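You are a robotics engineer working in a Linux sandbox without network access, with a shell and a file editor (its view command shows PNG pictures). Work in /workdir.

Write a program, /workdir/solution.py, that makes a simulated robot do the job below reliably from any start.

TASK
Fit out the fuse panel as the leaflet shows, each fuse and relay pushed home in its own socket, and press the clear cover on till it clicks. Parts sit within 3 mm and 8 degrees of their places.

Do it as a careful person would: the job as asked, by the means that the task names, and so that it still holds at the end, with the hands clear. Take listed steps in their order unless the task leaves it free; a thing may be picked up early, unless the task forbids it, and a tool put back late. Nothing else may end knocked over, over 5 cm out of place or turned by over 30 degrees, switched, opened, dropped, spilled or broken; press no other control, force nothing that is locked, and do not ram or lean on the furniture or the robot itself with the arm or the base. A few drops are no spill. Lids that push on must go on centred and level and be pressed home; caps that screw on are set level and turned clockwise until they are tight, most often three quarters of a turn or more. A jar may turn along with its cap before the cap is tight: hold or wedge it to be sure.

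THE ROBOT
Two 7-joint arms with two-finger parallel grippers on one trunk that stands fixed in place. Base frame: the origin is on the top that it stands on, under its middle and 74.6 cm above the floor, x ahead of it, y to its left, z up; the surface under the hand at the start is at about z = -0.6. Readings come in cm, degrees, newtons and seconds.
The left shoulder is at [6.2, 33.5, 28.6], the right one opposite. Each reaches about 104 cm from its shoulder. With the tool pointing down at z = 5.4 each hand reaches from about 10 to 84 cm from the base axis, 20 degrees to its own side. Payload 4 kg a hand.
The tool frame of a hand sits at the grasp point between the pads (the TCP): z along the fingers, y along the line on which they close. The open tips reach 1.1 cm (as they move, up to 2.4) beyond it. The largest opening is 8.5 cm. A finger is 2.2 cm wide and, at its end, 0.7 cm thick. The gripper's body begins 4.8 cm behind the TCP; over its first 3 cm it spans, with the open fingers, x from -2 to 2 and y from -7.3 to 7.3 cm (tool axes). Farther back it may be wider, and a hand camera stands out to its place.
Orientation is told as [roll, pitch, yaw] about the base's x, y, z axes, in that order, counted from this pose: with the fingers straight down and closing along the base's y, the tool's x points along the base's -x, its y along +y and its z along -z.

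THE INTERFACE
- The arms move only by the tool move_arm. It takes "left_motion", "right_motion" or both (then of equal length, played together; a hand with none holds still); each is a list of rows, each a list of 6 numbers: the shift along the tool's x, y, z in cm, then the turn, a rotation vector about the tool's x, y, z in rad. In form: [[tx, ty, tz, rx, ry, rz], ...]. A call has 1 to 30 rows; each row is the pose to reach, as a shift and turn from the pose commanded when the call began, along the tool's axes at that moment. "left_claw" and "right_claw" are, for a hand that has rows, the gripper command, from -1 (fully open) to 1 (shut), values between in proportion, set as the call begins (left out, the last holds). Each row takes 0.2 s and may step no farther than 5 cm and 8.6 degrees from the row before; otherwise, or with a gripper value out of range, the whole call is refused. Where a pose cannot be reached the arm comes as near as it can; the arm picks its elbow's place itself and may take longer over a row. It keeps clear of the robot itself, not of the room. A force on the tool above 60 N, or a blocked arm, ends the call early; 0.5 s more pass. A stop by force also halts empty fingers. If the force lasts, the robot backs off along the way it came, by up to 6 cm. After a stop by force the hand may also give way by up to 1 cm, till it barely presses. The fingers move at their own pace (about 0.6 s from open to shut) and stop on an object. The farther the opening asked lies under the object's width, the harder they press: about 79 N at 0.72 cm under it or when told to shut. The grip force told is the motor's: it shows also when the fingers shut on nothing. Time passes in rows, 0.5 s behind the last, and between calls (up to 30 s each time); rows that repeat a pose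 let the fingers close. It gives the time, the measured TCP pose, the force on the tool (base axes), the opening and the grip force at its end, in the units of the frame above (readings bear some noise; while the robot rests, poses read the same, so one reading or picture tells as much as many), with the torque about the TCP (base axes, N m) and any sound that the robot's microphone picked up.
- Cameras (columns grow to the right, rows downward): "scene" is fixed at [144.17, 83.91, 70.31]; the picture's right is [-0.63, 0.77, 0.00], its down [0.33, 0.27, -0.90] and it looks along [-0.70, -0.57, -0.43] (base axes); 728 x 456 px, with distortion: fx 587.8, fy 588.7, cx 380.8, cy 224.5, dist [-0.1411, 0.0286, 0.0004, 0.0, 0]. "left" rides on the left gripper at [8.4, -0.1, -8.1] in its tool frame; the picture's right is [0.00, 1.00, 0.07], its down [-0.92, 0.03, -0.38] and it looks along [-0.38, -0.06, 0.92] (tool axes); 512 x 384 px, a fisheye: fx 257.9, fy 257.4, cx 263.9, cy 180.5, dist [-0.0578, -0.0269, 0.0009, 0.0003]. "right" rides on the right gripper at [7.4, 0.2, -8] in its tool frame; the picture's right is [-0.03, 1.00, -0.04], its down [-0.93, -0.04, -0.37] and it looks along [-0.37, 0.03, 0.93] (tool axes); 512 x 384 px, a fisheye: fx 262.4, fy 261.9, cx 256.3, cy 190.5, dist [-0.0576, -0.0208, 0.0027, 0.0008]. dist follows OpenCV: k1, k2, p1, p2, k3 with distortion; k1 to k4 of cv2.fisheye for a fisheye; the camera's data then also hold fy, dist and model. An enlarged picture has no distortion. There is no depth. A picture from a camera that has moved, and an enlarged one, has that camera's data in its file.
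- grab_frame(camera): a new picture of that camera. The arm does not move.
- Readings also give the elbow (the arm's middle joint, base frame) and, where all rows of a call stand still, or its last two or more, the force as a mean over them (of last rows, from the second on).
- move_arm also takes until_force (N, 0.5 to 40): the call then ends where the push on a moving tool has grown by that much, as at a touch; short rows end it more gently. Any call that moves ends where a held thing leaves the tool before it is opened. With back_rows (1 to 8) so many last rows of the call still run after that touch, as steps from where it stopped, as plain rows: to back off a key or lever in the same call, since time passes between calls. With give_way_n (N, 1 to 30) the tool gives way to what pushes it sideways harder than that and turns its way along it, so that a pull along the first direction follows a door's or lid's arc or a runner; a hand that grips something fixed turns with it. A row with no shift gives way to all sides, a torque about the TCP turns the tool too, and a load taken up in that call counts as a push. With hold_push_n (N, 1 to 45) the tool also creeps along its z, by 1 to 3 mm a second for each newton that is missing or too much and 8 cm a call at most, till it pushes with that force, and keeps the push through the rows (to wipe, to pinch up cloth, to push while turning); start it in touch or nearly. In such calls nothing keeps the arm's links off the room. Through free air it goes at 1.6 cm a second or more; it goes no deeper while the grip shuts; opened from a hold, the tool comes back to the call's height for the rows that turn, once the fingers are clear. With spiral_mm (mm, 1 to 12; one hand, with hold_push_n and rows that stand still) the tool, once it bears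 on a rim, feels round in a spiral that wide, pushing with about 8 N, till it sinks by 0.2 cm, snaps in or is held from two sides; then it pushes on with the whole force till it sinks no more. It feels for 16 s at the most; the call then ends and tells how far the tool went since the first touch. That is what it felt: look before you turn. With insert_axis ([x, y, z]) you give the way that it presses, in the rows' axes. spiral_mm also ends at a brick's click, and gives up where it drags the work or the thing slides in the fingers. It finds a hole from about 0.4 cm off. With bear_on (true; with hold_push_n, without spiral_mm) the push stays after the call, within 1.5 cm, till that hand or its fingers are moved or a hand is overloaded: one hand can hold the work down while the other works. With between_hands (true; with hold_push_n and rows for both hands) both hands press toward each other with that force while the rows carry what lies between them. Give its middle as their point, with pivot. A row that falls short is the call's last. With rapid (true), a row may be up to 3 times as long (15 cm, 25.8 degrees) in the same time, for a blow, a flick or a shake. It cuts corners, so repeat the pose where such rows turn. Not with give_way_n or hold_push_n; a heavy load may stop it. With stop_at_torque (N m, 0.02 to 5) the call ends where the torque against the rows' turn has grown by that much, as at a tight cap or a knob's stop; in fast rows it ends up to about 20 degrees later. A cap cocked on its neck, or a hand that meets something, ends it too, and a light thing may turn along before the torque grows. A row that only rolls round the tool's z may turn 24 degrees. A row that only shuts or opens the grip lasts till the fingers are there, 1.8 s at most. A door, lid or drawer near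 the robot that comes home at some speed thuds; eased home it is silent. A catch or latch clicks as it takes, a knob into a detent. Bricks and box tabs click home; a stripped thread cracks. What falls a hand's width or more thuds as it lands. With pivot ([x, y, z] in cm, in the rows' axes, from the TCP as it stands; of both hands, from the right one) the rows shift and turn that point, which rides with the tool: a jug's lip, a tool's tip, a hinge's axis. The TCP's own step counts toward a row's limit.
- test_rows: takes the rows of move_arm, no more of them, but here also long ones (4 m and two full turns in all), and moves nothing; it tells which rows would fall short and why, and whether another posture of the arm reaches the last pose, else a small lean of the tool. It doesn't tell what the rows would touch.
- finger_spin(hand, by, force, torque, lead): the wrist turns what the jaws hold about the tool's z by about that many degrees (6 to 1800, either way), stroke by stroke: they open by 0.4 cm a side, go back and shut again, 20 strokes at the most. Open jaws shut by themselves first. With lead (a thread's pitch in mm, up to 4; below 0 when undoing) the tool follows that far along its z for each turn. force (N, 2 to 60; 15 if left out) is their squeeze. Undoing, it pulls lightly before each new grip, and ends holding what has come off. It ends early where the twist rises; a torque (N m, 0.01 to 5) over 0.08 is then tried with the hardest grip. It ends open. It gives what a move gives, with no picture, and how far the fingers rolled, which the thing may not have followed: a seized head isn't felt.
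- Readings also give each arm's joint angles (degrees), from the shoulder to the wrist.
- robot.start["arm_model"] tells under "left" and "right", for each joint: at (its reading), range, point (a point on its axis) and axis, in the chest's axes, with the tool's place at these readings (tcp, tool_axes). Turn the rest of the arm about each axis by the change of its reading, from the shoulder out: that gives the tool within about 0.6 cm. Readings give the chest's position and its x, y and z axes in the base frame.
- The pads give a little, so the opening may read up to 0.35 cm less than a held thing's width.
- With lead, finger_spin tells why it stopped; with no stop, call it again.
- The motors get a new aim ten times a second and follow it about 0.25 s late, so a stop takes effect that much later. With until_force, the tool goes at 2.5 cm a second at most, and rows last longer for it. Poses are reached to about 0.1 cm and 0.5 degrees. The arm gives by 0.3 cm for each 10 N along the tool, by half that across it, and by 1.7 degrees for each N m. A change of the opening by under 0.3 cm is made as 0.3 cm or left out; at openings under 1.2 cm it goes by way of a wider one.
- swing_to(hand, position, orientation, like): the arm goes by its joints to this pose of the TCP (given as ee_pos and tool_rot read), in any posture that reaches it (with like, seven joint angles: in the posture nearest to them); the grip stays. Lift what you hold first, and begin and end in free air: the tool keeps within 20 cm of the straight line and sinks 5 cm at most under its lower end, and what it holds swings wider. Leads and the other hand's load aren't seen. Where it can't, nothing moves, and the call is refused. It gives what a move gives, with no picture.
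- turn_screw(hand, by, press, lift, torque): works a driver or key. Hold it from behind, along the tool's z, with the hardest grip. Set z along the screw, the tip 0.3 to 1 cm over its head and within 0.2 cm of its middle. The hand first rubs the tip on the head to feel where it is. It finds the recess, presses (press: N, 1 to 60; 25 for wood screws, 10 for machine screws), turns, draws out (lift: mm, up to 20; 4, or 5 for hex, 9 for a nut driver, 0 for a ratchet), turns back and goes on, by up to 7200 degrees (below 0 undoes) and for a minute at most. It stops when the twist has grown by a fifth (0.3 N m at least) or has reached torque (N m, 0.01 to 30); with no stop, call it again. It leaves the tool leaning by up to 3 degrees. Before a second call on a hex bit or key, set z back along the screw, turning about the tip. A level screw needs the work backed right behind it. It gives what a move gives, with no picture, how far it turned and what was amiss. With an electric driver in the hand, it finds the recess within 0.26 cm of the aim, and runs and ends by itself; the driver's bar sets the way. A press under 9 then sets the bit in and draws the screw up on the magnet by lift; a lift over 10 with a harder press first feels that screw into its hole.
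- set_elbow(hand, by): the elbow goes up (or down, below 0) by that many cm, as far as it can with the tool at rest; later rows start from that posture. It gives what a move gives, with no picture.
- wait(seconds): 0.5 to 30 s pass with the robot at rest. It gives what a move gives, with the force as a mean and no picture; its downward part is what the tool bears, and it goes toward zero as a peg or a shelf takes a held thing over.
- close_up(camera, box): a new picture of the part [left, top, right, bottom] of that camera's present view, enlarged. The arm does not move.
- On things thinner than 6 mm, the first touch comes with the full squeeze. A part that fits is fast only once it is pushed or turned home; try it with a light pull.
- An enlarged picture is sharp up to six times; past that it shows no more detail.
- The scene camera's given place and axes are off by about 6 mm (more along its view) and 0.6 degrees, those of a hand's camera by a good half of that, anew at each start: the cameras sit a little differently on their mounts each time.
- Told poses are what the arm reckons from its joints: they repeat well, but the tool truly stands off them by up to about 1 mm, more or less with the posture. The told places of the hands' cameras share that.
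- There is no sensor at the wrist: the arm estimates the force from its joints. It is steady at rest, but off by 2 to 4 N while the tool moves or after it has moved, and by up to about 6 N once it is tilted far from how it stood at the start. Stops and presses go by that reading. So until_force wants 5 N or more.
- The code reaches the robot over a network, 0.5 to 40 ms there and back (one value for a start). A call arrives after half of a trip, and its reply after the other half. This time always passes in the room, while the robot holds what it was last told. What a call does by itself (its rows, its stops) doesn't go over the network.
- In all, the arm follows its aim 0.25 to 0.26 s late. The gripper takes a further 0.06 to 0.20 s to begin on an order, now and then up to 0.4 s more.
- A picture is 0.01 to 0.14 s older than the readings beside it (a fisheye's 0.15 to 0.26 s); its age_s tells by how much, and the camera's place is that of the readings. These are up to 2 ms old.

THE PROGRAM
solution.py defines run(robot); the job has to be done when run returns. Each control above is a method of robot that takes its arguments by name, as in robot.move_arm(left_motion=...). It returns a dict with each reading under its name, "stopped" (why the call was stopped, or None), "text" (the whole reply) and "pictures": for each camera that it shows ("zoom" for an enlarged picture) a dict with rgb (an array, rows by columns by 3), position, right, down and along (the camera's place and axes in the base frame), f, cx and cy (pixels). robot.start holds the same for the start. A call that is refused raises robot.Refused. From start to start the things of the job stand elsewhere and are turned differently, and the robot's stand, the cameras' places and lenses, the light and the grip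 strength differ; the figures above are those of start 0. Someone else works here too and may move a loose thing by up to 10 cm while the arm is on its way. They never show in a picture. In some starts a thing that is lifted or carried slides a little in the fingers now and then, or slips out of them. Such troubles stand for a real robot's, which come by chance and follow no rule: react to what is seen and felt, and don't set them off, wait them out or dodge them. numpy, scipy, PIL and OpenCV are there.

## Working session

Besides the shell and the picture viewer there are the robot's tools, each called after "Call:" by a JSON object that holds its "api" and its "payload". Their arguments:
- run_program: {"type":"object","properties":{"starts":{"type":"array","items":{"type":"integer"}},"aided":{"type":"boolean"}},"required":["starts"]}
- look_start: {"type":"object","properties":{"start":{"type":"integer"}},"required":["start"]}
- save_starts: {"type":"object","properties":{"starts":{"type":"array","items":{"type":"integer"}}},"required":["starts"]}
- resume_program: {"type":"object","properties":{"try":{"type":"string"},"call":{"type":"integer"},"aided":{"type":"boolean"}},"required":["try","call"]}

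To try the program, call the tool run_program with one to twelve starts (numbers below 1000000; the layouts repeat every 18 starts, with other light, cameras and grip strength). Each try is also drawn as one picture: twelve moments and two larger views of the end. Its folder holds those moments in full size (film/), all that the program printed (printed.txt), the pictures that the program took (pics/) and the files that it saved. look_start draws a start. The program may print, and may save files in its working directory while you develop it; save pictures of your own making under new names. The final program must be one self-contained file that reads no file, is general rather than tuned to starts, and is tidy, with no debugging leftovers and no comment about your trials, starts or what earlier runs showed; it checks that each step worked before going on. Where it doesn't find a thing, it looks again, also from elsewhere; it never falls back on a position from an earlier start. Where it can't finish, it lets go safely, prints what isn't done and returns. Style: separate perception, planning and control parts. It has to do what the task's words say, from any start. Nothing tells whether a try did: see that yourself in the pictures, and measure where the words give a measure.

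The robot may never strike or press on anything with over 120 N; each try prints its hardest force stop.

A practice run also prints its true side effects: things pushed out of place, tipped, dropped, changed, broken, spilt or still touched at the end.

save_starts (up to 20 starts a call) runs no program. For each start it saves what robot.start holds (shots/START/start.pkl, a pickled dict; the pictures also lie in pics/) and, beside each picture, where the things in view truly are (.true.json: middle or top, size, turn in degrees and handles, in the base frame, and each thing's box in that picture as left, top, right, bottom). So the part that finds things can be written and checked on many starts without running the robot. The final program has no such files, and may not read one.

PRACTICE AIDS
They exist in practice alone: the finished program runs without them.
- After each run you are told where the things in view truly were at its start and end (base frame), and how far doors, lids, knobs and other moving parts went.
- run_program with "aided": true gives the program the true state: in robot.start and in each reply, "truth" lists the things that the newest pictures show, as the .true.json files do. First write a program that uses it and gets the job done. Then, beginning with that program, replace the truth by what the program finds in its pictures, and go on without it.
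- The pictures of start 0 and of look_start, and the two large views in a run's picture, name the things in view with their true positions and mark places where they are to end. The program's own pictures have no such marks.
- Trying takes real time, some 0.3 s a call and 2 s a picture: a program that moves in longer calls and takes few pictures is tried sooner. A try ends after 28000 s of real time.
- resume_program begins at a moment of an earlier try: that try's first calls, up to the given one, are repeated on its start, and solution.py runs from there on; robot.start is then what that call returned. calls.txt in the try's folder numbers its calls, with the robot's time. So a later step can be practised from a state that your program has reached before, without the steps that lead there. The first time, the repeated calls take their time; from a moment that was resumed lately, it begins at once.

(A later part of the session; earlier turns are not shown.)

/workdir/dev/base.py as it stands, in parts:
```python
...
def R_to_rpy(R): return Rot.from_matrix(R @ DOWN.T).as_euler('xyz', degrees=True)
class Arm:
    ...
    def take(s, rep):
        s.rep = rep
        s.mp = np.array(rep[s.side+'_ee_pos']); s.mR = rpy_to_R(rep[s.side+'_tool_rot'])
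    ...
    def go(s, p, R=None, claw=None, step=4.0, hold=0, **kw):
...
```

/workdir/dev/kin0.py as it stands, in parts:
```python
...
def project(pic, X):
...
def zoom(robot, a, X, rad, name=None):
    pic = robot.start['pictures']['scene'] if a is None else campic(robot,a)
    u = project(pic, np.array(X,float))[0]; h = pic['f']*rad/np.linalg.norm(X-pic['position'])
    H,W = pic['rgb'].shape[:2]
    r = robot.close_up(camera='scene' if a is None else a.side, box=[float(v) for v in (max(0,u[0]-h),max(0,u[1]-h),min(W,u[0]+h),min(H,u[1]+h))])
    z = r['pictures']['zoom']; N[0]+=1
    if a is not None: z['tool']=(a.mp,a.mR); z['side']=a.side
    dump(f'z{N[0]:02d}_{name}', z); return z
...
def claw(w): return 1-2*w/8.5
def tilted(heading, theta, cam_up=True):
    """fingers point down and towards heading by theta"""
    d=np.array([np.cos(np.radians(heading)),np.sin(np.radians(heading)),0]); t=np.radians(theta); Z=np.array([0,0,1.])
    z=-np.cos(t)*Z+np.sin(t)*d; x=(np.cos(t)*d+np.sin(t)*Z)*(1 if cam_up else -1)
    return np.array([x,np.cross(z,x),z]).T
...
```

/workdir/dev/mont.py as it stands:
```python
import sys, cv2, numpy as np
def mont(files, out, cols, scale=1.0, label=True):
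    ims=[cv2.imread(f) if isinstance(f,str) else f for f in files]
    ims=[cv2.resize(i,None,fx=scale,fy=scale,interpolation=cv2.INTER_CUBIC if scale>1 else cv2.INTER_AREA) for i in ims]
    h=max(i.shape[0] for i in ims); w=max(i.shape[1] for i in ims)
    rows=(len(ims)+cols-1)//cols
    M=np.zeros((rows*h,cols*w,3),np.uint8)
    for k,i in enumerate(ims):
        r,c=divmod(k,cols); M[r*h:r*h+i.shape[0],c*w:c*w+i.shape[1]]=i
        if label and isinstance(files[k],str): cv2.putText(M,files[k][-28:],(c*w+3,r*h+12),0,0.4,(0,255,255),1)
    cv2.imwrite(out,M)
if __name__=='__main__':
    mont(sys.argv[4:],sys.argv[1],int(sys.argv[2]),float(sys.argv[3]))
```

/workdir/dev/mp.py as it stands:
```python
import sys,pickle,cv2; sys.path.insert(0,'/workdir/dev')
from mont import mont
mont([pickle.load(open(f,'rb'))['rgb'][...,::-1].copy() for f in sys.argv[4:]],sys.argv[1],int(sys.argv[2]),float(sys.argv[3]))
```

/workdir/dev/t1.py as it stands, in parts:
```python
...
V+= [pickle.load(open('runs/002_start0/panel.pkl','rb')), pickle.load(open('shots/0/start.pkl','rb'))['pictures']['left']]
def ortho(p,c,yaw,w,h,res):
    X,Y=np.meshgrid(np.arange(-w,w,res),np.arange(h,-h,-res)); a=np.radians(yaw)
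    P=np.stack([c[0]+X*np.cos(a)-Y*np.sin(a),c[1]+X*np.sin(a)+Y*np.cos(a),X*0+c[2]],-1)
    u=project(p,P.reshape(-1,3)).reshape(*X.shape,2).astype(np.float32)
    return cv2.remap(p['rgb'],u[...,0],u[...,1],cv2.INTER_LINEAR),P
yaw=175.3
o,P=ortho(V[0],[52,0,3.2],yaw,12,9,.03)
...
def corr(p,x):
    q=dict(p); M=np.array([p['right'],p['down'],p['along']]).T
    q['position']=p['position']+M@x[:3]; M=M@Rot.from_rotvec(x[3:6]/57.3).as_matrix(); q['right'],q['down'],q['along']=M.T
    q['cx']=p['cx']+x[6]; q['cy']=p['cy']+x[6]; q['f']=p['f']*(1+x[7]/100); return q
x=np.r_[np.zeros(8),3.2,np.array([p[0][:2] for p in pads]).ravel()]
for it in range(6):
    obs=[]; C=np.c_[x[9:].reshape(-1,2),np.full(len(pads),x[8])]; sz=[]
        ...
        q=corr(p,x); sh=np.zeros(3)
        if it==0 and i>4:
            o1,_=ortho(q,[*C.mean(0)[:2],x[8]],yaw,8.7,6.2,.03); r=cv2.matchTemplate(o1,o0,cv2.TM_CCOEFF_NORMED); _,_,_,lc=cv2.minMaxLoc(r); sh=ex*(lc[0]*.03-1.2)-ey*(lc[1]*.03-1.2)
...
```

View /workdir/pics/m1.png

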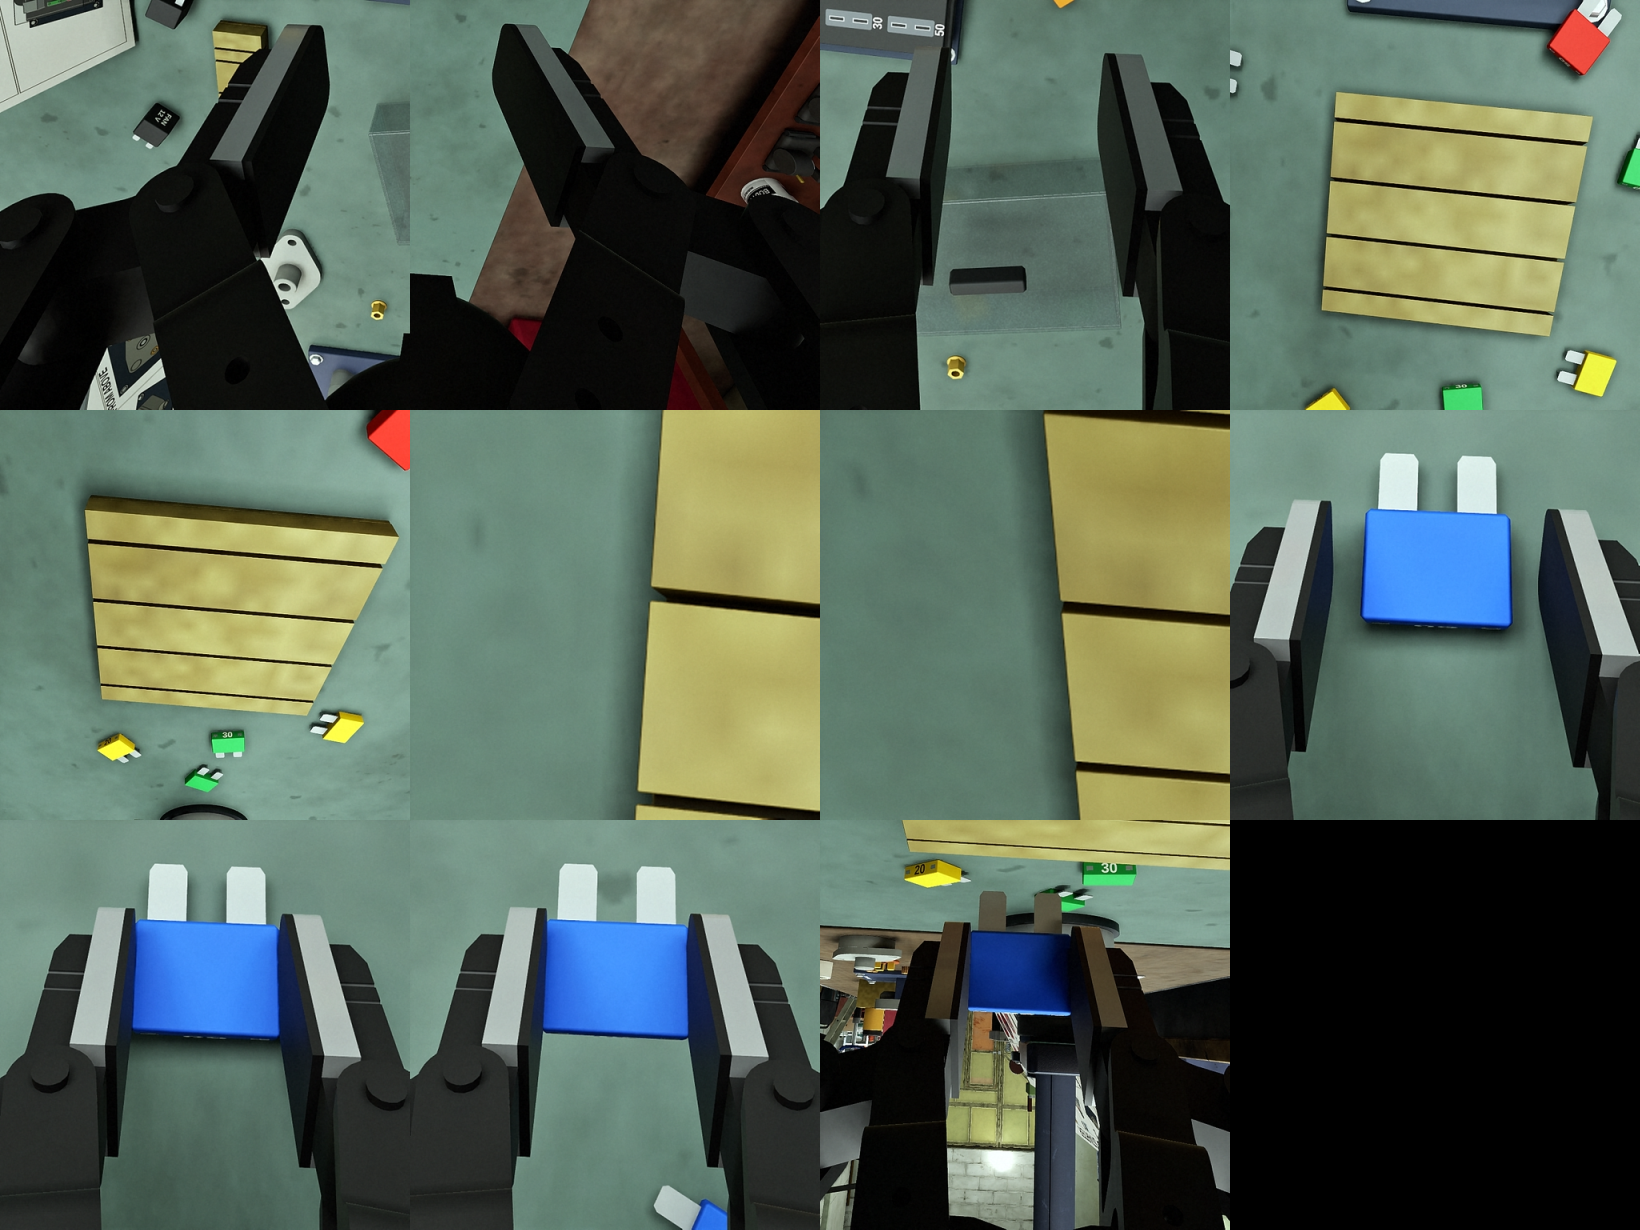

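```bash
cd /workdir; python3 - <<'E'
s=open('dev/t1.py').read()
s=s.replace("def ortho","V+= [pickle.load(open(f,'rb')) for f in sorted(glob.glob('runs/004_start0/z*panel*.pkl'))+sorted(glob.glob('runs/004_start0/z*early*.pkl'))]\ndef ortho",1).replace("yaw=175.3","yaw=175.77")
s=s.replace("if it==0 and i>4","if it<2 and i>4")
s+='''
q=[corr(pickle.load(open(f,'rb')),x) for f in sorted(glob.glob('runs/004_start0/z*rack.pkl'))]
for z in (.6,.8,1.0):
  for p in q:
    out=[]
    for y in (-2,4):
        xs=np.arange(20,38,.01); u=project(p,np.c_[xs,xs*0+y,xs*0+z]); pr=ndi.map_coordinates(p['rgb'][...,0].astype(float),u.T[::-1],order=1)
        l,n=ndi.label(pr<105); out.append([(round(xs[l==k].mean(),3).item(),int((l==k).sum())) for k in range(1,n+1) if 10<(l==k).sum()<40])
    print(z,out)
'''
open('dev/t1.py','w').write(s)
E
python3 dev/t1.py 2>&1 | tail -42
```

```text
/workdir/dev/t1.py:30: RuntimeWarning: invalid value encountered in scalar divide
  out.append(t[k]+.01*.5*(dd[k-1]-dd[k+1])/(dd[k-1]-2*dd[k]+dd[k+1]))
16 [[2.61 2.61 2.61 2.64 1.23 1.26 1.26 1.23 1.23 1.23 1.23 1.23 1.23 1.23 1.23 1.23]
 [3.42 3.39 3.39 3.39 2.94 2.94 2.94 2.94 2.94 2.94 2.91 2.91 2.91 2.91 2.91 2.91]]
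Traceback (most recent call last):
  File "/workdir/dev/t1.py", line 51, in <module>
    x=least_squares(res,x,loss='soft_l1',f_scale=.02).x; print(x[:9],res(x).std())
      ~~~~~~~~~~~~~^^^^^^^^^^^^^^^^^^^^^^^^^^^^^^^^^^
ValueError: Residuals are not finite in the initial point.
```

```bash
cd /workdir; sed -i 's/(dd\[k-1\]-2\*dd\[k\]+dd\[k+1\]))/min(-1e-6,dd[k-1]-2*dd[k]+dd[k+1]))/; s/^x=np.r_\[np.zeros(8)/x=pickle.load(open("dev\/cal0.pkl","rb"))[0]#/' dev/t1.py; sed -i 's/^for it in range(6):/pads=[(np.r_[c,0],1.29 if k<4 else .605,1.465) for k,c in enumerate(x[9:].reshape(-1,2)\/1.063)]\nfor it in range(5):/' dev/t1.py; python3 dev/t1.py 2>&1 | tail -42
```

```text
[-0.412  0.121 -1.173 -0.425  0.283  0.013 -0.539  0.014  2.651] 170.90664524506872
[-0.415  0.124 -1.174 -0.424  0.296 -0.    -0.5    0.013  2.652] 2.786233235306152
[-0.415  0.124 -1.173 -0.425  0.296 -0.    -0.503  0.012  2.652] 2.75553468563006
[-0.415  0.124 -1.173 -0.425  0.296 -0.    -0.503  0.012  2.652] 2.753428379954638
[-0.415  0.124 -1.173 -0.425  0.296 -0.    -0.503  0.012  2.652] 2.75338025622224
0 [ 0.005 -0.005] [0.002 0.002]
1 [-0.012 -0.021] [0.004 0.001]
2 [-0.001 -0.009] [0.    0.002]
3 [-0.007 -0.028] [0.002 0.002]
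4 [-0.01  -0.018] [0.001 0.004]
5 [ 0.022 -0.036] [0.006 0.002]
6 [-0.065  0.137] [0.015 0.014]
7 [ 0.01  -0.013] [0.004 0.004]
8 [ 0.01  -0.027] [0.005 0.009]
9 [0.048 0.088] [0.022 0.012]
10 [ 0.114 -0.04 ] [0.025 0.008]
11 [-0.077 -0.011] [0.006 0.006]
12 [0.032 0.023] [0.031 0.014]
13 [-0.004 -0.001] [0.029 0.004]
14 [ 1.802 -4.419] [ 6.951 17.111]
15 [ 0.025 -0.028] [0.063 0.021]
16 [-0.037  0.002] [0.002 0.002]
17 [ 0.009 -0.006] [0.006 0.002]
18 [-0.006 -0.017] [0.006 0.007]
19 [-0.002  0.014] [0.003 0.004]
20 [-0.002  0.001] [0.006 0.006]
21 [ 0.001 -0.001] [0.007 0.006]
22 [-0.016  0.109] [0.012 0.012]
23 [-0.03   0.013] [0.011 0.014]
24 [-0.014  0.015] [0.004 0.007]
25 [-0.012  0.013] [0.006 0.009]
26 [0.094 0.019] [0.038 0.034]
[0.641 1.549] [1.366 1.554]
[53.733 -1.015  2.652]
[[-6.563 -2.143  2.278  6.697 -7.201 -4.32  -1.433  1.448  4.328  7.211 -7.253 -4.377 -1.49   1.39   4.273  7.156]
 [ 5.098  5.036  4.972  4.913  0.497  0.457  0.416  0.376  0.337  0.296 -3.635 -3.677 -3.714 -3.752 -3.792 -3.83 ]]
0.6 [[(24.755, 22), (28.295, 22), (31.835, 24), (35.37, 23), (37.13, 35)], [(25.285, 24), (28.825, 24), (32.37, 25), (35.905, 24)]]
0.6 [[(24.335, 24), (27.9, 25), (31.465, 22), (35.015, 24)], [(23.055, 18), (24.885, 22), (28.43, 23), (31.99, 23), (35.545, 24)]]
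0.8 [[(24.785, 22), (28.305, 22), (31.81, 23), (35.325, 22), (37.07, 37)], [(25.315, 24), (28.825, 24), (32.345, 24), (35.855, 24), (37.61, 39)]]
0.8 [[(24.54, 25), (28.08, 25), (31.605, 22), (35.125, 24)], [(23.33, 27), (25.09, 23), (28.605, 24), (32.13, 23), (35.655, 24)]]
1.0 [[(24.81, 23), (28.305, 22), (31.785, 22), (35.28, 23), (37.02, 39)], [(25.345, 24), (28.825, 24), (32.325, 24), (35.805, 24), (37.55, 39)]]
1.0 [[(24.75, 23), (28.25, 23), (31.75, 21), (35.23, 23)], [(23.54, 29), (25.295, 22), (28.78, 23), (32.27, 23), (35.765, 24)]]
```

```bash
cd /workdir; cat > dev/e4.py <<'E'
def run(robot):
    L = Arm(robot,'left'); L.p=np.array([33,4,8.]); L.R=tilted(0,-45)
    a=np.radians(-5.03); d=np.array([np.cos(a),np.sin(a),0]); e=np.array([-np.sin(a),np.cos(a),0]); R=tilted(-5.03,-45)
    def tr():
        print([(t['centre'],t['yaw'],t['tilt']) for t in robot.grab_frame(camera='scene')['truth'] if 'sixty' in t['name']][1:])
    def sh(tag):
        r=L.rep; print(tag,'dx %.2f depth %.2f'%((L.mp-p0)@d,p0[2]-L.mp[2]),r['left_tool_rot'],r['left_force'],r['left_opening'],(r['stopped'] or '')[:14],[l[:150] for l in r['text'].split('\n') if not l.startswith(('left_','right_','chest','time','left joints','stopped'))])
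    for name,S in (('rack',np.array([32.325,4,1.04])),('sock',np.array([53.733,-1.015,2.65])-d*1.441+e*3.733)):
        p0=S+d*2.0+[0,0,3.43]
        L.go([*L.p[:2],9]); L.go([*p0[:2],9],R,hold=1)
        for off in (-.3,-.2,-.12,-.06,0,.06,.12,.2,.3):
            L.go(p0+d*off+[0,0,.3],R,hold=1)
            L.go(p0+d*off-[0,0,1.3],R,step=.1,until_force=7); sh(f'{name} {off}')
            L.go(p0+d*off+[0,0,.3],R)
        tr()
    L.go(p0+[0,0,.3],R,hold=1); zoom(robot,None,S,4,'s')
    for k in range(16):
        L.go(p0-[0,0,.1*k],R,hold=1); sh(f'{k}')
    tr(); zoom(robot,None,S,4,'s')
E
cat dev/base.py dev/kin0.py dev/e4.py > solution.py
```

```text
(no output)
```

Call:
{"api": "resume_program", "payload": {"try": "004_start0", "call": 54, "aided": true}}

```text
start 0: the program ran to its end; ended at 164 s after 80 calls; force stops 0; side effects: panel fuse is still touched; picture: runs/005_start0/film.png
truly, at the start (base frame, cm): fifty amp blade fuse middle [41.0, -7.1, 0.4], turned 175.0 degrees; twenty amp blade fuse middle [46.9, -16.7, -0.2], turned 38.0 degrees; thirty amp blade fuse middle [34.1, -12.1, -0.2], turned 167.0 degrees; sixty amp blade fuse middle [38.8, 23.2, -0.2], turned 137.0 degrees; forty amp blade fuse middle [58.9, 12.5, -0.2], turned 127.0 degrees; twenty amp blade fuse middle [16.0, 8.4, -0.2], turned -143.0 degrees; thirty amp blade fuse middle [17.1, -1.4, -0.2], turned -173.0 degrees; forty amp blade fuse middle [40.5, -16.8, -0.2], turned 6.0 degrees; twenty amp blade fuse middle [20.2, -9.7, -0.2], turned 76.0 degrees; fifty amp blade fuse middle [25.8, -20.5, -0.2], turned -54.0 degrees; thirty amp blade fuse middle [11.6, 0.5, -0.2], turned -28.0 degrees; sixty amp blade fuse middle [39.6, 15.6, -0.2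], turned -105.0 degrees; pump relay middle [57.7, -17.6, 0.5], turned 36.0 degrees; fan relay middle [80.4, -24.5, 0.5], turned -41.0 degrees; horn relay middle [52.0, -10.2, 1.1], turned -96.0 degrees; fan relay middle [65.9, -19.9, 0.5], turned 150.0 degrees
truly, at the end (base frame, cm): fifty amp blade fuse middle [41.0, -7.1, 0.4], turned 175.0 degrees; twenty amp blade fuse middle [46.9, -16.7, -0.2], turned 38.0 degrees; thirty amp blade fuse middle [34.1, -12.1, -0.2], turned 167.0 degrees; sixty amp blade fuse middle [38.8, 23.2, -0.2], turned 137.0 degrees; forty amp blade fuse middle [58.9, 12.5, -0.2], turned 127.0 degrees; twenty amp blade fuse middle [16.0, 8.4, -0.2], turned -143.0 degrees; thirty amp blade fuse middle [17.1, -1.4, -0.2], turned -173.0 degrees; forty amp blade fuse middle [40.5, -16.8, -0.2], turned 6.0 degrees; twenty amp blade fuse middle [20.2, -9.7, -0.2], turned 76.0 degrees; fifty amp blade fuse middle [25.8, -20.5, -0.2], turned -54.0 degrees; thirty amp blade fuse middle [11.6, 0.5, -0.2], turned -28.0 degrees; sixty amp blade fuse middle [49.7, 3.3, 4.2], turned -3.0 degrees; pump relay middle [57.7, -17.6, 0.5], turned 36.0 degrees; fan relay middle [80.4, -24.5, 0.5], turned -41.0 degrees; horn relay middle [52.0, -10.2, 1.1], turned -96.0 degrees; fan relay middle [65.9, -19.9, 0.5], turned 150.0 degrees
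44.9, 174.4] [2.5, 1.5, 1.7] 2.81 stopped in row []
rack 0 dx 0.03 depth 0.91 [-0.4, -45.0, 175.4] [1.8, 2.5, 2.1] 2.81 stopped in row []
rack 0.06 dx 0.07 depth 0.93 [0.0, -44.7, 175.1] [2.4, 1.9, 1.6] 2.81 stopped in row []
rack 0.12 dx 0.06 depth 0.92 [0.4, -45.2, 174.8] [2.2, 1.2, 1.9] 2.81 stopped in row []
rack 0.2 dx 0.25 depth -0.05 [-0.3, -45.2, 174.8] [2.4, 2.4, 1.4] 2.81 stopped in row []
rack 0.3 dx 0.27 depth -0.06 [0.2, -44.8, 175.0] [1.3, 2.9, 2.3] 2.81 stopped in row []
[([32.6, 3.9, 3.0], -5.0, 0)]
sock -0.3 dx -6.73 depth 0.03 [-0.2, -45.0, 175.2] [2.3, 1.7, 3.1] 2.81 stopped in row []
sock -0.2 dx -4.59 depth -0.06 [0.9, -43.3, 175.2] [1.6, 1.0, 1.9] 2.81 stopped in row []
sock -0.12 dx -4.41 depth -0.04 [0.9, -43.3, 175.2] [2.3, 1.3, 1.9] 2.81 stopped in row []
sock -0.06 dx -4.34 depth -0.01 [0.9, -43.3, 175.1] [1.3, 2.2, 1.9] 2.81 stopped in row []
sock 0 dx -3.26 depth -0.13 [2.1, -41.1, 175.4] [2.2, 1.1, 1.9] 2.81 stopped in row []
sock 0.06 dx -3.06 depth 0.04 [2.1, -41.1, 175.1] [2.1, -0.2, 1.5] 2.81 stopped in row []
sock 0.12 dx -3.06 depth 0.04 [2.1, -41.2, 175.1] [1.6, -0.5, 2.3] 2.81 stopped in row []
sock 0.2 dx -3.04 depth 0.05 [2.4, -41.4, 174.8] [0.7, -1.2, 2.1] 2.81 stopped in row []
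sock 0.3 dx -3.06 depth 0.03 [2.4, -41.1, 174.9] [-0.4, -1.4, 2.5] 2.81 stopped in row []
[([49.7, 3.3, 4.1], -3.0, 4)]
0 dx -3.11 depth -0.10 [2.5, -40.9, 175.0] [2.1, -2.3, 7.6] 2.81  []
1 dx -3.11 depth -0.09 [2.5, -41.0, 175.0] [1.7, -2.0, 9.4] 2.81  []
2 dx -3.10 depth -0.09 [2.5, -41.0, 175.1] [1.4, -1.8, 11.1] 2.81  []
3 dx -3.10 depth -0.09 [2.5, -41.1, 175.1] [1.1, -1.6, 12.9] 2.81  []
4 dx -3.03 depth 0.02 [2.8, -41.2, 174.8] [1.4, -0.8, 13.6] 2.81  []
5 dx -3.03 depth 0.02 [2.9, -41.2, 174.7] [1.4, -1.0, 14.7] 2.81  []
6 dx -3.02 depth 0.02 [2.9, -41.2, 174.7] [1.4, -1.1, 16.2] 2.81  []
7 dx -3.02 depth 0.03 [2.9, -41.2, 174.7] [1.5, -1.0, 17.9] 2.81  []
8 dx -3.02 depth 0.03 [3.0, -41.3, 174.7] [1.4, -1.0, 19.4] 2.81  []
9 dx -3.02 depth 0.03 [3.0, -41.3, 174.7] [1.4, -0.9, 21.0] 2.81  []
10 dx -3.01 depth 0.03 [3.0, -41.4, 174.6] [1.1, -0.8, 22.6] 2.81  []
11 dx -3.01 depth 0.03 [3.1, -41.4, 174.6] [0.9, -0.6, 24.2] 2.81  []
12 dx -3.01 depth 0.04 [3.1, -41.5, 174.5] [0.6, -0.3, 25.8] 2.81  []
13 dx -3.02 depth 0.04 [3.2, -41.5, 174.5] [0.4, -0.2, 27.5] 2.81  []
14 dx -3.01 depth 0.04 [3.2, -41.6, 174.4] [0.1, 0.2, 29.1] 2.81  []
15 dx -3.01 depth 0.05 [3.3, -41.6, 174.4] [-0.1, 0.5, 30.8] 2.81  []
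[([49.7, 3.3, 4.2], -3.0, 4)]
```

```bash
cd /workdir; d=$(ls -d runs/* | tail -1); head -20 $d/printed.txt
```

```text
rack -0.3 dx -0.24 depth -0.05 [-0.2, -45.2, 175.0] [2.3, 3.0, 2.6] 2.81 stopped in row []
rack -0.2 dx -0.24 depth -0.06 [0.3, -44.8, 174.7] [1.0, 3.6, 2.6] 2.81 stopped in row []
rack -0.12 dx -0.09 depth -0.04 [-0.1, -45.2, 175.3] [1.4, 2.3, 2.4] 2.81 stopped in row []
rack -0.06 dx -0.12 depth -0.07 [0.3, -44.9, 174.4] [2.5, 1.5, 1.7] 2.81 stopped in row []
rack 0 dx 0.03 depth 0.91 [-0.4, -45.0, 175.4] [1.8, 2.5, 2.1] 2.81 stopped in row []
rack 0.06 dx 0.07 depth 0.93 [0.0, -44.7, 175.1] [2.4, 1.9, 1.6] 2.81 stopped in row []
rack 0.12 dx 0.06 depth 0.92 [0.4, -45.2, 174.8] [2.2, 1.2, 1.9] 2.81 stopped in row []
rack 0.2 dx 0.25 depth -0.05 [-0.3, -45.2, 174.8] [2.4, 2.4, 1.4] 2.81 stopped in row []
rack 0.3 dx 0.27 depth -0.06 [0.2, -44.8, 175.0] [1.3, 2.9, 2.3] 2.81 stopped in row []
[([32.6, 3.9, 3.0], -5.0, 0)]
sock -0.3 dx -6.73 depth 0.03 [-0.2, -45.0, 175.2] [2.3, 1.7, 3.1] 2.81 stopped in row []
sock -0.2 dx -4.59 depth -0.06 [0.9, -43.3, 175.2] [1.6, 1.0, 1.9] 2.81 stopped in row []
sock -0.12 dx -4.41 depth -0.04 [0.9, -43.3, 175.2] [2.3, 1.3, 1.9] 2.81 stopped in row []
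sock -0.06 dx -4.34 depth -0.01 [0.9, -43.3, 175.1] [1.3, 2.2, 1.9] 2.81 stopped in row []
sock 0 dx -3.26 depth -0.13 [2.1, -41.1, 175.4] [2.2, 1.1, 1.9] 2.81 stopped in row []
sock 0.06 dx -3.06 depth 0.04 [2.1, -41.1, 175.1] [2.1, -0.2, 1.5] 2.81 stopped in row []
sock 0.12 dx -3.06 depth 0.04 [2.1, -41.2, 175.1] [1.6, -0.5, 2.3] 2.81 stopped in row []
sock 0.2 dx -3.04 depth 0.05 [2.4, -41.4, 174.8] [0.7, -1.2, 2.1] 2.81 stopped in row []
sock 0.3 dx -3.06 depth 0.03 [2.4, -41.1, 174.9] [-0.4, -1.4, 2.5] 2.81 stopped in row []
[([49.7, 3.3, 4.1], -3.0, 4)]
```

```bash
cd /workdir; python3 - <<'E'
s=open('dev/e4.py').read()
s=s.replace("(('rack',np.array([32.325,4,1.04])),('sock',np.array([53.733,-1.015,2.65])-d*1.441+e*3.733)):","(('sock',np.array([53.733,-1.015,2.65])-d*1.441+e*3.733),):\n        d=-d; R=tilted(174.97,-45)")
s=s.replace("L.go([*L.p[:2],9]); L.go([*p0[:2],9],R,hold=1)","L.go([*L.p[:2],16]); L.take(robot.swing_to(hand='left',position=[float(p0[0]),float(p0[1]),16],orientation=list(map(float,R_to_rpy(R))))); L.p=np.r_[p0[:2],16]; L.R=R; print(L.rep['left_joint angles']); L.go(p0+[0,0,1],hold=1);print(L.rep['left_joint angles'])")
s=s.replace("(-.3,-.2,-.12,-.06,0,.06,.12,.2,.3)","(-.4,-.3,-.2,-.1,.1,.2,.3,.4)")
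s+='''    for k in range(5):
        L.go(p0-[0,0,1.3-.1*k],R,hold=1); sh(f'up{k}')
'''
open('dev/e4.py','w').write(s)
E
cat dev/base.py dev/kin0.py dev/e4.py > solution.py
```

```text
(no output)
```

Call:
{"api": "resume_program", "payload": {"try": "004_start0", "call": 54, "aided": true}}

```text
start 0: the program ran to its end; ended at 134 s after 53 calls; force stops 0; side effects: panel fuse is still touched; picture: runs/006_start0/film.png
truly, at the start (base frame, cm): fifty amp blade fuse middle [41.0, -7.1, 0.4], turned 175.0 degrees; twenty amp blade fuse middle [46.9, -16.7, -0.2], turned 38.0 degrees; thirty amp blade fuse middle [34.1, -12.1, -0.2], turned 167.0 degrees; sixty amp blade fuse middle [38.8, 23.2, -0.2], turned 137.0 degrees; forty amp blade fuse middle [58.9, 12.5, -0.2], turned 127.0 degrees; twenty amp blade fuse middle [16.0, 8.4, -0.2], turned -143.0 degrees; thirty amp blade fuse middle [17.1, -1.4, -0.2], turned -173.0 degrees; forty amp blade fuse middle [40.5, -16.8, -0.2], turned 6.0 degrees; twenty amp blade fuse middle [20.2, -9.7, -0.2], turned 76.0 degrees; fifty amp blade fuse middle [25.8, -20.5, -0.2], turned -54.0 degrees; thirty amp blade fuse middle [11.6, 0.5, -0.2], turned -28.0 degrees; sixty amp blade fuse middle [39.6, 15.6, -0.2], turned -105.0 degrees; pump relay middle [57.7, -17.6, 0.5], turned 36.0 degrees; fan relay middle [80.4, -24.5, 0.5], turned -41.0 degrees; horn relay middle [52.0, -10.2, 1.1], turned -96.0 degrees; fan relay middle [65.9, -19.9, 0.5], turned 150.0 degrees
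truly, at the end (base frame, cm): fifty amp blade fuse middle [41.0, -7.1, 0.4], turned 175.0 degrees; twenty amp blade fuse middle [46.9, -16.7, -0.2], turned 38.0 degrees; thirty amp blade fuse middle [34.1, -12.1, -0.2], turned 167.0 degrees; sixty amp blade fuse middle [38.8, 23.2, -0.2], turned 137.0 degrees; forty amp blade fuse middle [58.9, 12.5, -0.2], turned 127.0 degrees; twenty amp blade fuse middle [16.0, 8.4, -0.2], turned -143.0 degrees; thirty amp blade fuse middle [17.1, -1.4, -0.2], turned -173.0 degrees; forty amp blade fuse middle [40.5, -16.8, -0.2], turned 6.0 degrees; twenty amp blade fuse middle [20.2, -9.7, -0.2], turned 76.0 degrees; fifty amp blade fuse middle [25.8, -20.5, -0.2], turned -54.0 degrees; thirty amp blade fuse middle [11.6, 0.5, -0.2], turned -28.0 degrees; sixty amp blade fuse middle [52.7, 2.9, 3.7], turned 175.0 degrees; pump relay middle [57.7, -17.6, 0.5], turned 36.0 degrees; fan relay middle [80.4, -24.5, 0.5], turned -41.0 degrees; horn relay middle [52.0, -10.2, 1.1], turned -96.0 degrees; fan relay middle [65.9, -19.9, 0.5], turned 150.0 degrees
[32.0, 32.4, -25.5, 120.5, 100.6, 43.9, 46.6]
[33.7, 46.1, -23.9, 122.5, 117.1, 50.8, 28.4]
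sock -0.4 dx -0.44 depth 0.05 [-0.4, -45.5, -4.7] [-3.4, -1.9, -1.1] 2.81 stopped in row []
sock -0.3 dx -0.33 depth 0.03 [0.2, -44.9, -5.1] [-3.7, -0.7, -1.5] 2.81 stopped in row []
sock -0.2 dx -0.01 depth 0.07 [0.2, -44.9, -5.1] [-3.9, 0.3, -2.3] 2.81 stopped in row []
sock -0.1 dx -0.25 depth 0.01 [0.1, -44.9, -5.3] [-1.8, 0.4, -1.6] 2.81 stopped in row []
sock 0.1 dx 0.07 depth 0.24 [0.1, -45.2, -5.2] [-2.0, 0.4, -1.8] 2.81 stopped in row []
sock 0.2 dx 0.08 depth 0.35 [-0.4, -45.2, -4.8] [1.1, -0.5, -3.3] 2.81 stopped in row []
sock 0.3 dx 0.42 depth 0.05 [0.0, -44.9, -5.0] [-3.4, 0.0, -0.7] 2.81 stopped in row []
sock 0.4 dx 0.37 depth 0.03 [0.3, -44.8, -5.3] [-2.9, -0.9, -1.5] 2.81 stopped in row []
[([52.2, 3.0, 4.6], 175.0, 0)]
0 dx 0.05 depth 0.04 [0.3, -44.8, -5.3] [-2.4, -0.4, -1.7] 2.81  []
1 dx 0.07 depth 0.11 [0.3, -44.8, -5.3] [-2.5, -0.4, -1.5] 2.81  []
2 dx 0.04 depth 0.15 [0.3, -44.9, -5.3] [-2.0, -0.9, 0.4] 2.81  []
3 dx 0.04 depth 0.20 [0.3, -44.9, -5.3] [-2.5, -0.7, 1.6] 2.81  []
4 dx 0.04 depth 0.25 [-0.3, -44.8, -4.8] [-3.3, -0.2, 3.3] 2.81  []
5 dx 0.05 depth 0.29 [-0.3, -44.8, -4.8] [-3.1, -0.1, 4.0] 2.81  []
6 dx 0.05 depth 0.30 [-0.3, -44.9, -4.8] [-4.0, 0.3, 5.4] 2.81  []
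7 dx 0.02 depth 0.34 [-0.3, -45.0, -4.8] [-4.5, 0.3, 6.6] 2.81  []
8 dx 0.03 depth 0.34 [-0.2, -45.0, -4.8] [-4.7, 0.5, 7.3] 2.81  []
9 dx 0.04 depth 0.44 [-0.2, -45.0, -4.9] [-5.0, 0.4, 8.1] 2.81  []
10 dx 0.04 depth 0.45 [-0.2, -45.1, -4.9] [-5.4, 0.9, 9.5] 2.81  []
11 dx 0.06 depth 0.60 [-0.2, -45.1, -4.9] [-5.9, 0.9, 9.0] 2.81  []
12 dx 0.06 depth 0.61 [-0.2, -45.2, -4.9] [-6.6, 1.3, 10.7] 2.81  []
13 dx 0.06 depth 0.65 [-0.2, -45.2, -4.9] [-6.8, 1.7, 11.8] 2.81  []
14 dx 0.06 depth 0.65 [-0.2, -45.3, -4.9] [-7.1, 1.8, 12.4] 2.81  []
15 dx 0.04 depth 0.66 [-0.2, -45.4, -4.9] [-7.7, 2.1, 14.1] 2.81  []
[([52.6, 2.9, 3.7], 175.0, 1)]
up0 dx 0.04 depth 0.66 [-0.2, -45.3, -4.9] [-6.9, 1.7, 12.5] 2.81  []
up1 dx 0.03 depth 0.66 [-0.2, -45.2, -4.9] [-6.3, 1.3, 10.8] 2.81  []
up2 dx 0.02 depth 0.65 [-0.2, -45.1, -4.9] [-5.6, 0.9, 9.2] 2.81  []
up3 dx 0.02 depth 0.65 [-0.2, -45.0, -5.0] [-5.0, 0.5, 7.4] 2.81  []
up4 dx 0.02 depth 0.65 [-0.2, -45.0, -5.0] [-3.1, -1.1, 4.9] 2.81  []
```

```bash
cd /workdir; d=$(ls -d runs/* | tail -1); head -4 $d/printed.txt
```

```text
[32.0, 32.4, -25.5, 120.5, 100.6, 43.9, 46.6]
[33.7, 46.1, -23.9, 122.5, 117.1, 50.8, 28.4]
sock -0.4 dx -0.44 depth 0.05 [-0.4, -45.5, -4.7] [-3.4, -1.9, -1.1] 2.81 stopped in row []
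sock -0.3 dx -0.33 depth 0.03 [0.2, -44.9, -5.1] [-3.7, -0.7, -1.5] 2.81 stopped in row []
```

```bash
cd /workdir; cat > dev/e5.py <<'E'
def run(robot):
    L = Arm(robot,'left')
    a=np.radians(-5.03); d=np.array([np.cos(a),np.sin(a),0]); e=np.array([-np.sin(a),np.cos(a),0])
    S=np.array([53.733,-1.015,2.65])-d*1.441+e*3.733
    d=-d; R=tilted(174.97,-45); p0=S+d*2.05+[0,0,3.39]
    L.p=S+d*2+[0,0,4.43]; L.R=R
    def tr():
        print([(t['centre'],t['yaw'],t['tilt']) for t in robot.grab_frame(camera='scene')['truth'] if 'sixty' in t['name']][1:])
    def sh(tag):
        r=L.rep; print(tag,r['time'],'dx %.2f dy %.2f depth %.2f'%((L.mp-p0)@d,(L.mp-p0)@e,p0[2]-L.mp[2]),r['left_tool_rot'],r['left_force'],r['left_opening'],(r['stopped'] or '')[:14],[l[:250] for l in r['text'].split('\n') if not l.startswith(('left_','right_','chest','time','left joints','stopped in row'))])
    ax=[float(v) for v in R.T@[0,0,-1]]
    for off in ((-.15,0),(.2,.1),(0,-.3),(.1,.3)):
        o=d*off[0]+e*off[1]
        L.go(p0+o+[0,0,.2],R,hold=1)
        L.go(L.p,R,hold=2,hold_push_n=9,spiral_mm=4,insert_axis=ax); sh(f'{off}')
        L.p,L.R=L.mp.copy(),L.mR.copy()
        L.go(L.p+[0,0,1.5],hold=1,step=.5); sh('out'); print('  cmd err',(L.mp-L.p).round(2))
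        L.p,L.R=L.mp.copy(),L.mR.copy()
    tr()
    L.go(p0+[0,0,.2],R,hold=1)
    L.go(L.p,R,hold=2,hold_push_n=40,spiral_mm=4,insert_axis=ax); sh('home'); tr()
    L.p,L.R=L.mp.copy(),L.mR.copy()
    L.go(L.p,claw=claw(3.3),hold=2); sh('open'); L.go(L.p+[0,0,6]); tr(); zoom(robot,L,S+[0,0,.6],2.5,'s'); zoom(robot,None,S+[0,0,.6],4,'s')
    Rv=tilted(174.97,0,True); L.go(S+[0,0,9],Rv,claw=1); L.go(S+[0,0,5.5],hold=1); p0=S+[0,0,2.4]
    L.go(S+[0,0,3],step=.2,until_force=6); sh('touch top')
    L.go(L.p-[0,0,2],step=.2,until_force=40); sh('press'); tr()
    L.go(L.p+[0,0,3]); zoom(robot,L,S+[0,0,.6],2.5,'s')
E
cat dev/base.py dev/kin0.py dev/e5.py > solution.py; head -60 runs/006_start0/calls.txt | tail -8;  head -4 runs/006_start0/calls.txt
```

```text
53 73.1 s close_up
54 73.1 s grab_frame
55 74.0 s move_arm
56 80.6 s swing_to
57 81.9 s move_arm
58 82.8 s move_arm
59 85.2 s move_arm
60 85.9 s move_arm
1 1.5 s move_arm
2 1.5 s close_up
3 1.6 s close_up
4 3.7 s move_arm
```

Call:
{"api": "resume_program", "payload": {"try": "006_start0", "call": 57, "aided": true}}

```text
start 0: the program crashed; ended at 143 s after 19 calls; force stops 0; side effects: none; picture: runs/007_start0/film.png
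truly, at the start (base frame, cm): fifty amp blade fuse middle [41.0, -7.1, 0.4], turned 175.0 degrees; twenty amp blade fuse middle [46.9, -16.7, -0.2], turned 38.0 degrees; thirty amp blade fuse middle [34.1, -12.1, -0.2], turned 167.0 degrees; sixty amp blade fuse middle [38.8, 23.2, -0.2], turned 137.0 degrees; forty amp blade fuse middle [58.9, 12.5, -0.2], turned 127.0 degrees; twenty amp blade fuse middle [16.0, 8.4, -0.2], turned -143.0 degrees; thirty amp blade fuse middle [17.1, -1.4, -0.2], turned -173.0 degrees; forty amp blade fuse middle [40.5, -16.8, -0.2], turned 6.0 degrees; twenty amp blade fuse middle [20.2, -9.7, -0.2], turned 76.0 degrees; fifty amp blade fuse middle [25.8, -20.5, -0.2], turned -54.0 degrees; thirty amp blade fuse middle [11.6, 0.5, -0.2], turned -28.0 degrees; sixty amp blade fuse middle [39.6, 15.6, -0.2], turned -105.0 degrees; pump relay middle [57.7, -17.6, 0.5], turned 36.0 degrees; fan relay middle [80.4, -24.5, 0.5], turned -41.0 degrees; horn relay middle [52.0, -10.2, 1.1], turned -96.0 degrees; fan relay middle [65.9, -19.9, 0.5], turned 150.0 degrees
truly, at the end (base frame, cm): fifty amp blade fuse middle [41.0, -7.1, 0.4], turned 175.0 degrees; twenty amp blade fuse middle [46.9, -16.7, -0.2], turned 38.0 degrees; thirty amp blade fuse middle [34.1, -12.1, -0.2], turned 167.0 degrees; sixty amp blade fuse middle [38.8, 23.2, -0.2], turned 137.0 degrees; forty amp blade fuse middle [58.9, 12.5, -0.2], turned 127.0 degrees; twenty amp blade fuse middle [16.0, 8.4, -0.2], turned -143.0 degrees; thirty amp blade fuse middle [17.1, -1.4, -0.2], turned -173.0 degrees; forty amp blade fuse middle [40.5, -16.8, -0.2], turned 6.0 degrees; twenty amp blade fuse middle [20.2, -9.7, -0.2], turned 76.0 degrees; fifty amp blade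 fuse middle [25.8, -20.5, -0.2], turned -54.0 degrees; thirty amp blade fuse middle [11.6, 0.5, -0.2], turned -28.0 degrees; sixty amp blade fuse middle [52.6, 2.9, 3.5], turned 175.0 degrees; pump relay middle [57.7, -17.6, 0.5], turned 36.0 degrees; fan relay middle [80.4, -24.5, 0.5], turned -41.0 degrees; horn relay middle [52.0, -10.2, 1.1], turned -96.0 degrees; fan relay middle [65.9, -19.9, 0.5], turned 150.0 degrees
(-0.15, 0) 94.3 dx 0.18 dy 0.01 depth 0.68 [-0.2, -48.3, -5.1] [-2.8, -0.3, -2.1] 2.81 stopped in row ['the left tool went since the first touch: [-0.45, 0.08, -0.67]']
out 95.6 dx 0.19 dy 0.02 depth -0.78 [-0.2, -48.5, -5.1] [-2.7, 0.5, -3.1] 2.81  []
  cmd err [ 0.    0.01 -0.04]
(0.2, 0.1) 106.9 dx 0.05 dy 0.07 depth 0.59 [-0.6, -45.9, -4.8] [-1.4, -0.5, -2.9] 2.81 stopped in row ['the left tool went since the first touch: [-0.02, 0.03, -0.34]']
out 108.2 dx 0.03 dy 0.08 depth -0.89 [-0.7, -45.9, -4.8] [-2.9, -0.7, -2.6] 2.81  []
  cmd err [ 0.02  0.01 -0.02]
(0, -0.3) 118.3 dx 0.11 dy 0.09 depth 0.60 [-0.8, -47.0, -4.9] [-3.0, -0.5, -0.5] 2.81 stopped in row ['the left tool went since the first touch: [-0.13, 0.44, -0.58]']
out 119.8 dx 0.09 dy 0.06 depth -0.93 [-0.8, -47.0, -5.0] [-2.4, -0.7, -2.7] 2.81  []
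  cmd err [ 0.02 -0.03  0.03]
(0.1, 0.3) 131.0 dx 0.14 dy -0.02 depth 0.57 [0.7, -47.1, -5.6] [-3.6, -0.6, -0.3] 2.81 stopped in row ['the left tool went since the first touch: [-0.16, -0.27, -0.57]']
out 132.6 dx 0.12 dy -0.05 depth -0.91 [0.7, -47.1, -5.6] [-4.1, 0.0, -2.3] 2.81  []
  cmd err [ 0.02 -0.03 -0.02]
[([52.6, 2.8, 5.2], 175.0, 3)]
home 140.9 dx 0.20 dy 0.01 depth 0.96 [-0.7, -51.3, -4.6] [-1.6, -0.5, -1.9] 2.81 stopped in row ['the left tool went since the first touch: [-0.18, 0.04, -0.72]']
[([52.6, 2.9, 3.5], 175.0, 4)]
open 142.3 dx 0.24 dy -0.00 depth 1.00 [-0.7, -51.3, -4.6] [-2.7, 0.2, -2.6] 3.27  []
[([52.6, 2.9, 3.5], 175.0, 1)]
Traceback (most recent call last):
  File "solution.py", line 127, in run
    L.go(L.p,claw=claw(3.3),hold=2); sh('open'); L.go(L.p+[0,0,6]); tr(); zoom(robot,L,S+[0,0,.6],2.5,'s'); zoom(robot,None,S+[0,0,.6],4,'s')
                                                                          ~~~~^^^^^^^^^^^^^^^^^^^^^^^^^^^^
  File "solution.py", line 85, in zoom
    pic = robot.start['pictures']['scene'] if a is None else campic(robot,a)
                                                             ~~~~~~^^^^^^^^^
  File "solution.py", line 79, in campic
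    s=robot.start; p=dict(s['pictures'][a.side]); D=a.mR@rpy_to_R(s[a.side+'_tool_rot']).T
                          ~~~~~~~~~~~~~^^^^^^^^
KeyError: 'left'
```

```bash
cd /workdir; d=$(ls -d runs/* | tail -1); head -8 $d/printed.txt; python3 dev/mp.py pics/m1.png 3 0.8 $d/z*s.pkl
```

```text
(-0.15, 0) 94.3 dx 0.18 dy 0.01 depth 0.68 [-0.2, -48.3, -5.1] [-2.8, -0.3, -2.1] 2.81 stopped in row ['the left tool went since the first touch: [-0.45, 0.08, -0.67]']
out 95.6 dx 0.19 dy 0.02 depth -0.78 [-0.2, -48.5, -5.1] [-2.7, 0.5, -3.1] 2.81  []
  cmd err [ 0.    0.01 -0.04]
(0.2, 0.1) 106.9 dx 0.05 dy 0.07 depth 0.59 [-0.6, -45.9, -4.8] [-1.4, -0.5, -2.9] 2.81 stopped in row ['the left tool went since the first touch: [-0.02, 0.03, -0.34]']
out 108.2 dx 0.03 dy 0.08 depth -0.89 [-0.7, -45.9, -4.8] [-2.9, -0.7, -2.6] 2.81  []
  cmd err [ 0.02  0.01 -0.02]
(0, -0.3) 118.3 dx 0.11 dy 0.09 depth 0.60 [-0.8, -47.0, -4.9] [-3.0, -0.5, -0.5] 2.81 stopped in row ['the left tool went since the first touch: [-0.13, 0.44, -0.58]']
out 119.8 dx 0.09 dy 0.06 depth -0.93 [-0.8, -47.0, -5.0] [-2.4, -0.7, -2.7] 2.81  []Traceback (most recent call last):
  File "/workdir/dev/mp.py", line 3, in <module>
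    mont([pickle.load(open(f,'rb'))['rgb'][...,::-1].copy() for f in sys.argv[4:]],sys.argv[1],int(sys.argv[2]),float(sys.argv[3]))
                      ~~~~^^^^^^^^
FileNotFoundError: [Errno 2] No such file or directory: 'runs/007_start0/z*s.pkl'
```

View /workdir/pics/m1.png

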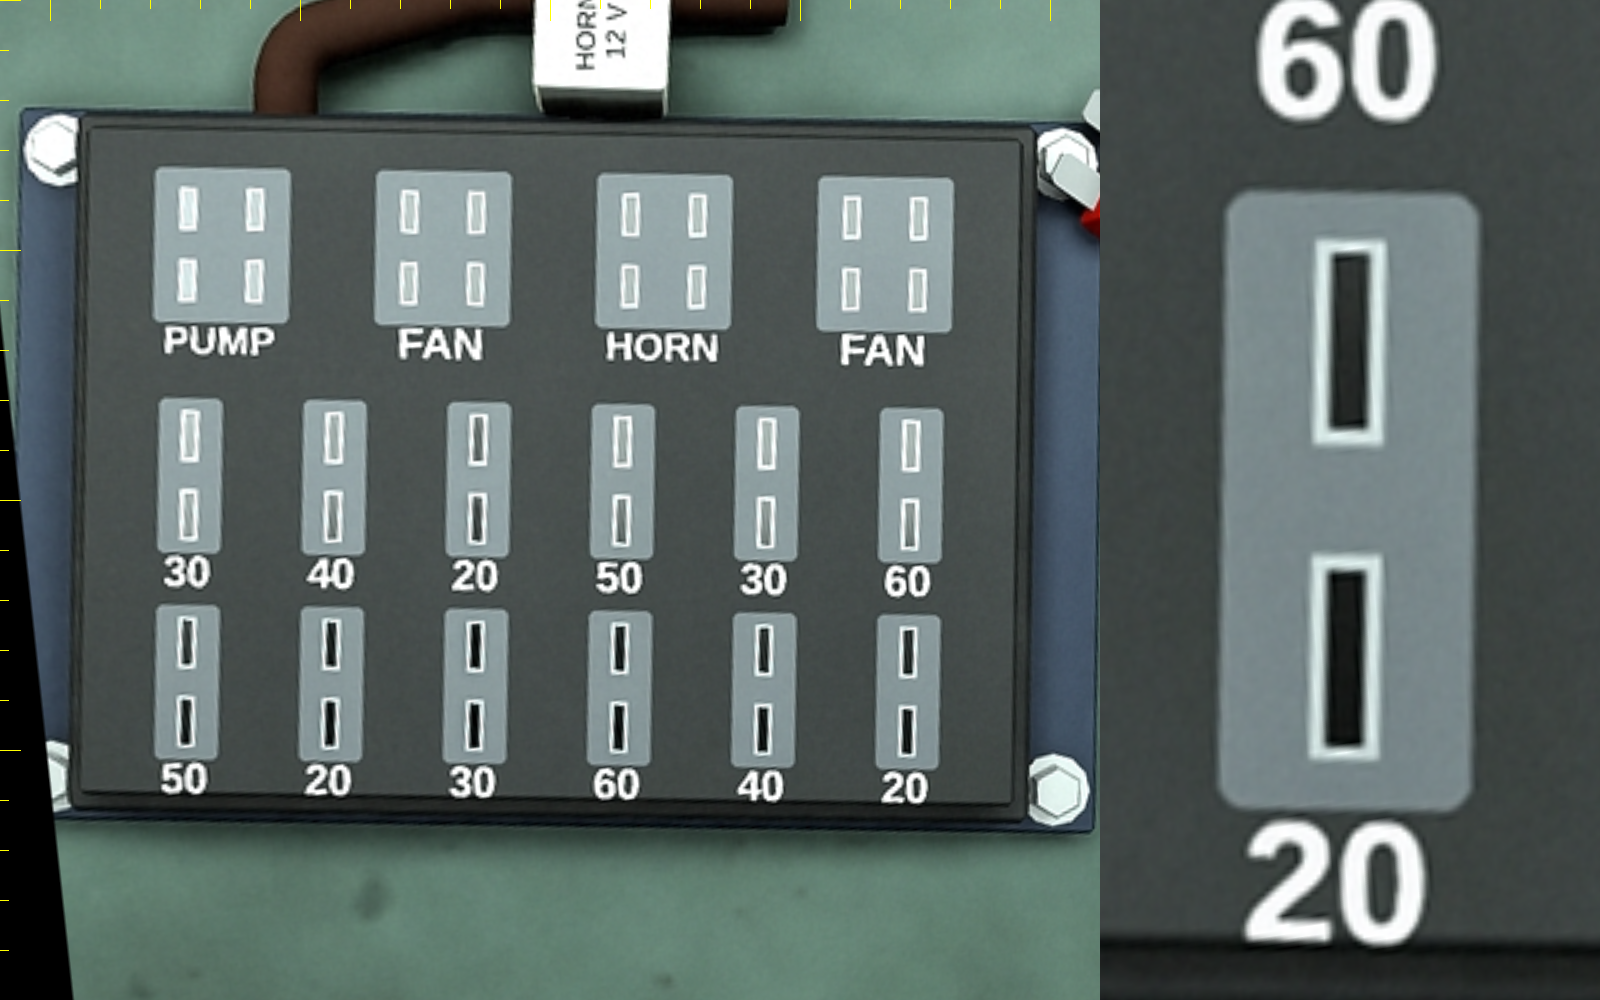

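```bash
cd /workdir; tail -2 runs/007_start0/calls.txt; python3 - <<'E'
s=open('dev/e5.py').read()
a=s.index("    ax=[float"); b=s.index("    Rv=tilted")
s=s[:a]+"    L.p,L.R=L.mp.copy(),L.mR.copy(); robot.start['pictures'].update(robot.grab_frame(camera='left')['pictures']); zoom(robot,L,S+[0,0,.6],2.5,'s')\n"+s[b:]
s+='''    L.go(S+[0,0,9],tilted(84.97,0),claw=claw(1.6)); L.go(S+[0,0,5.6],hold=1); L.go(L.p,claw=1,hold=2); sh('grip')
    for k in range(14): L.go(L.p+[0,0,.1],hold=1); sh('pull')
    for k in range(22): L.go(L.p-[0,0,.1],hold=1); sh('push')
    tr(); zoom(robot,L,S+[0,0,.6],2.5,'s')
'''
open('dev/e6.py','w').write(s.replace("r['left_tool_rot'],",""))
E
cat dev/base.py dev/kin0.py dev/e6.py > solution.py
```

```text
75 143.2 s move_arm
76 143.2 s grab_frame
```

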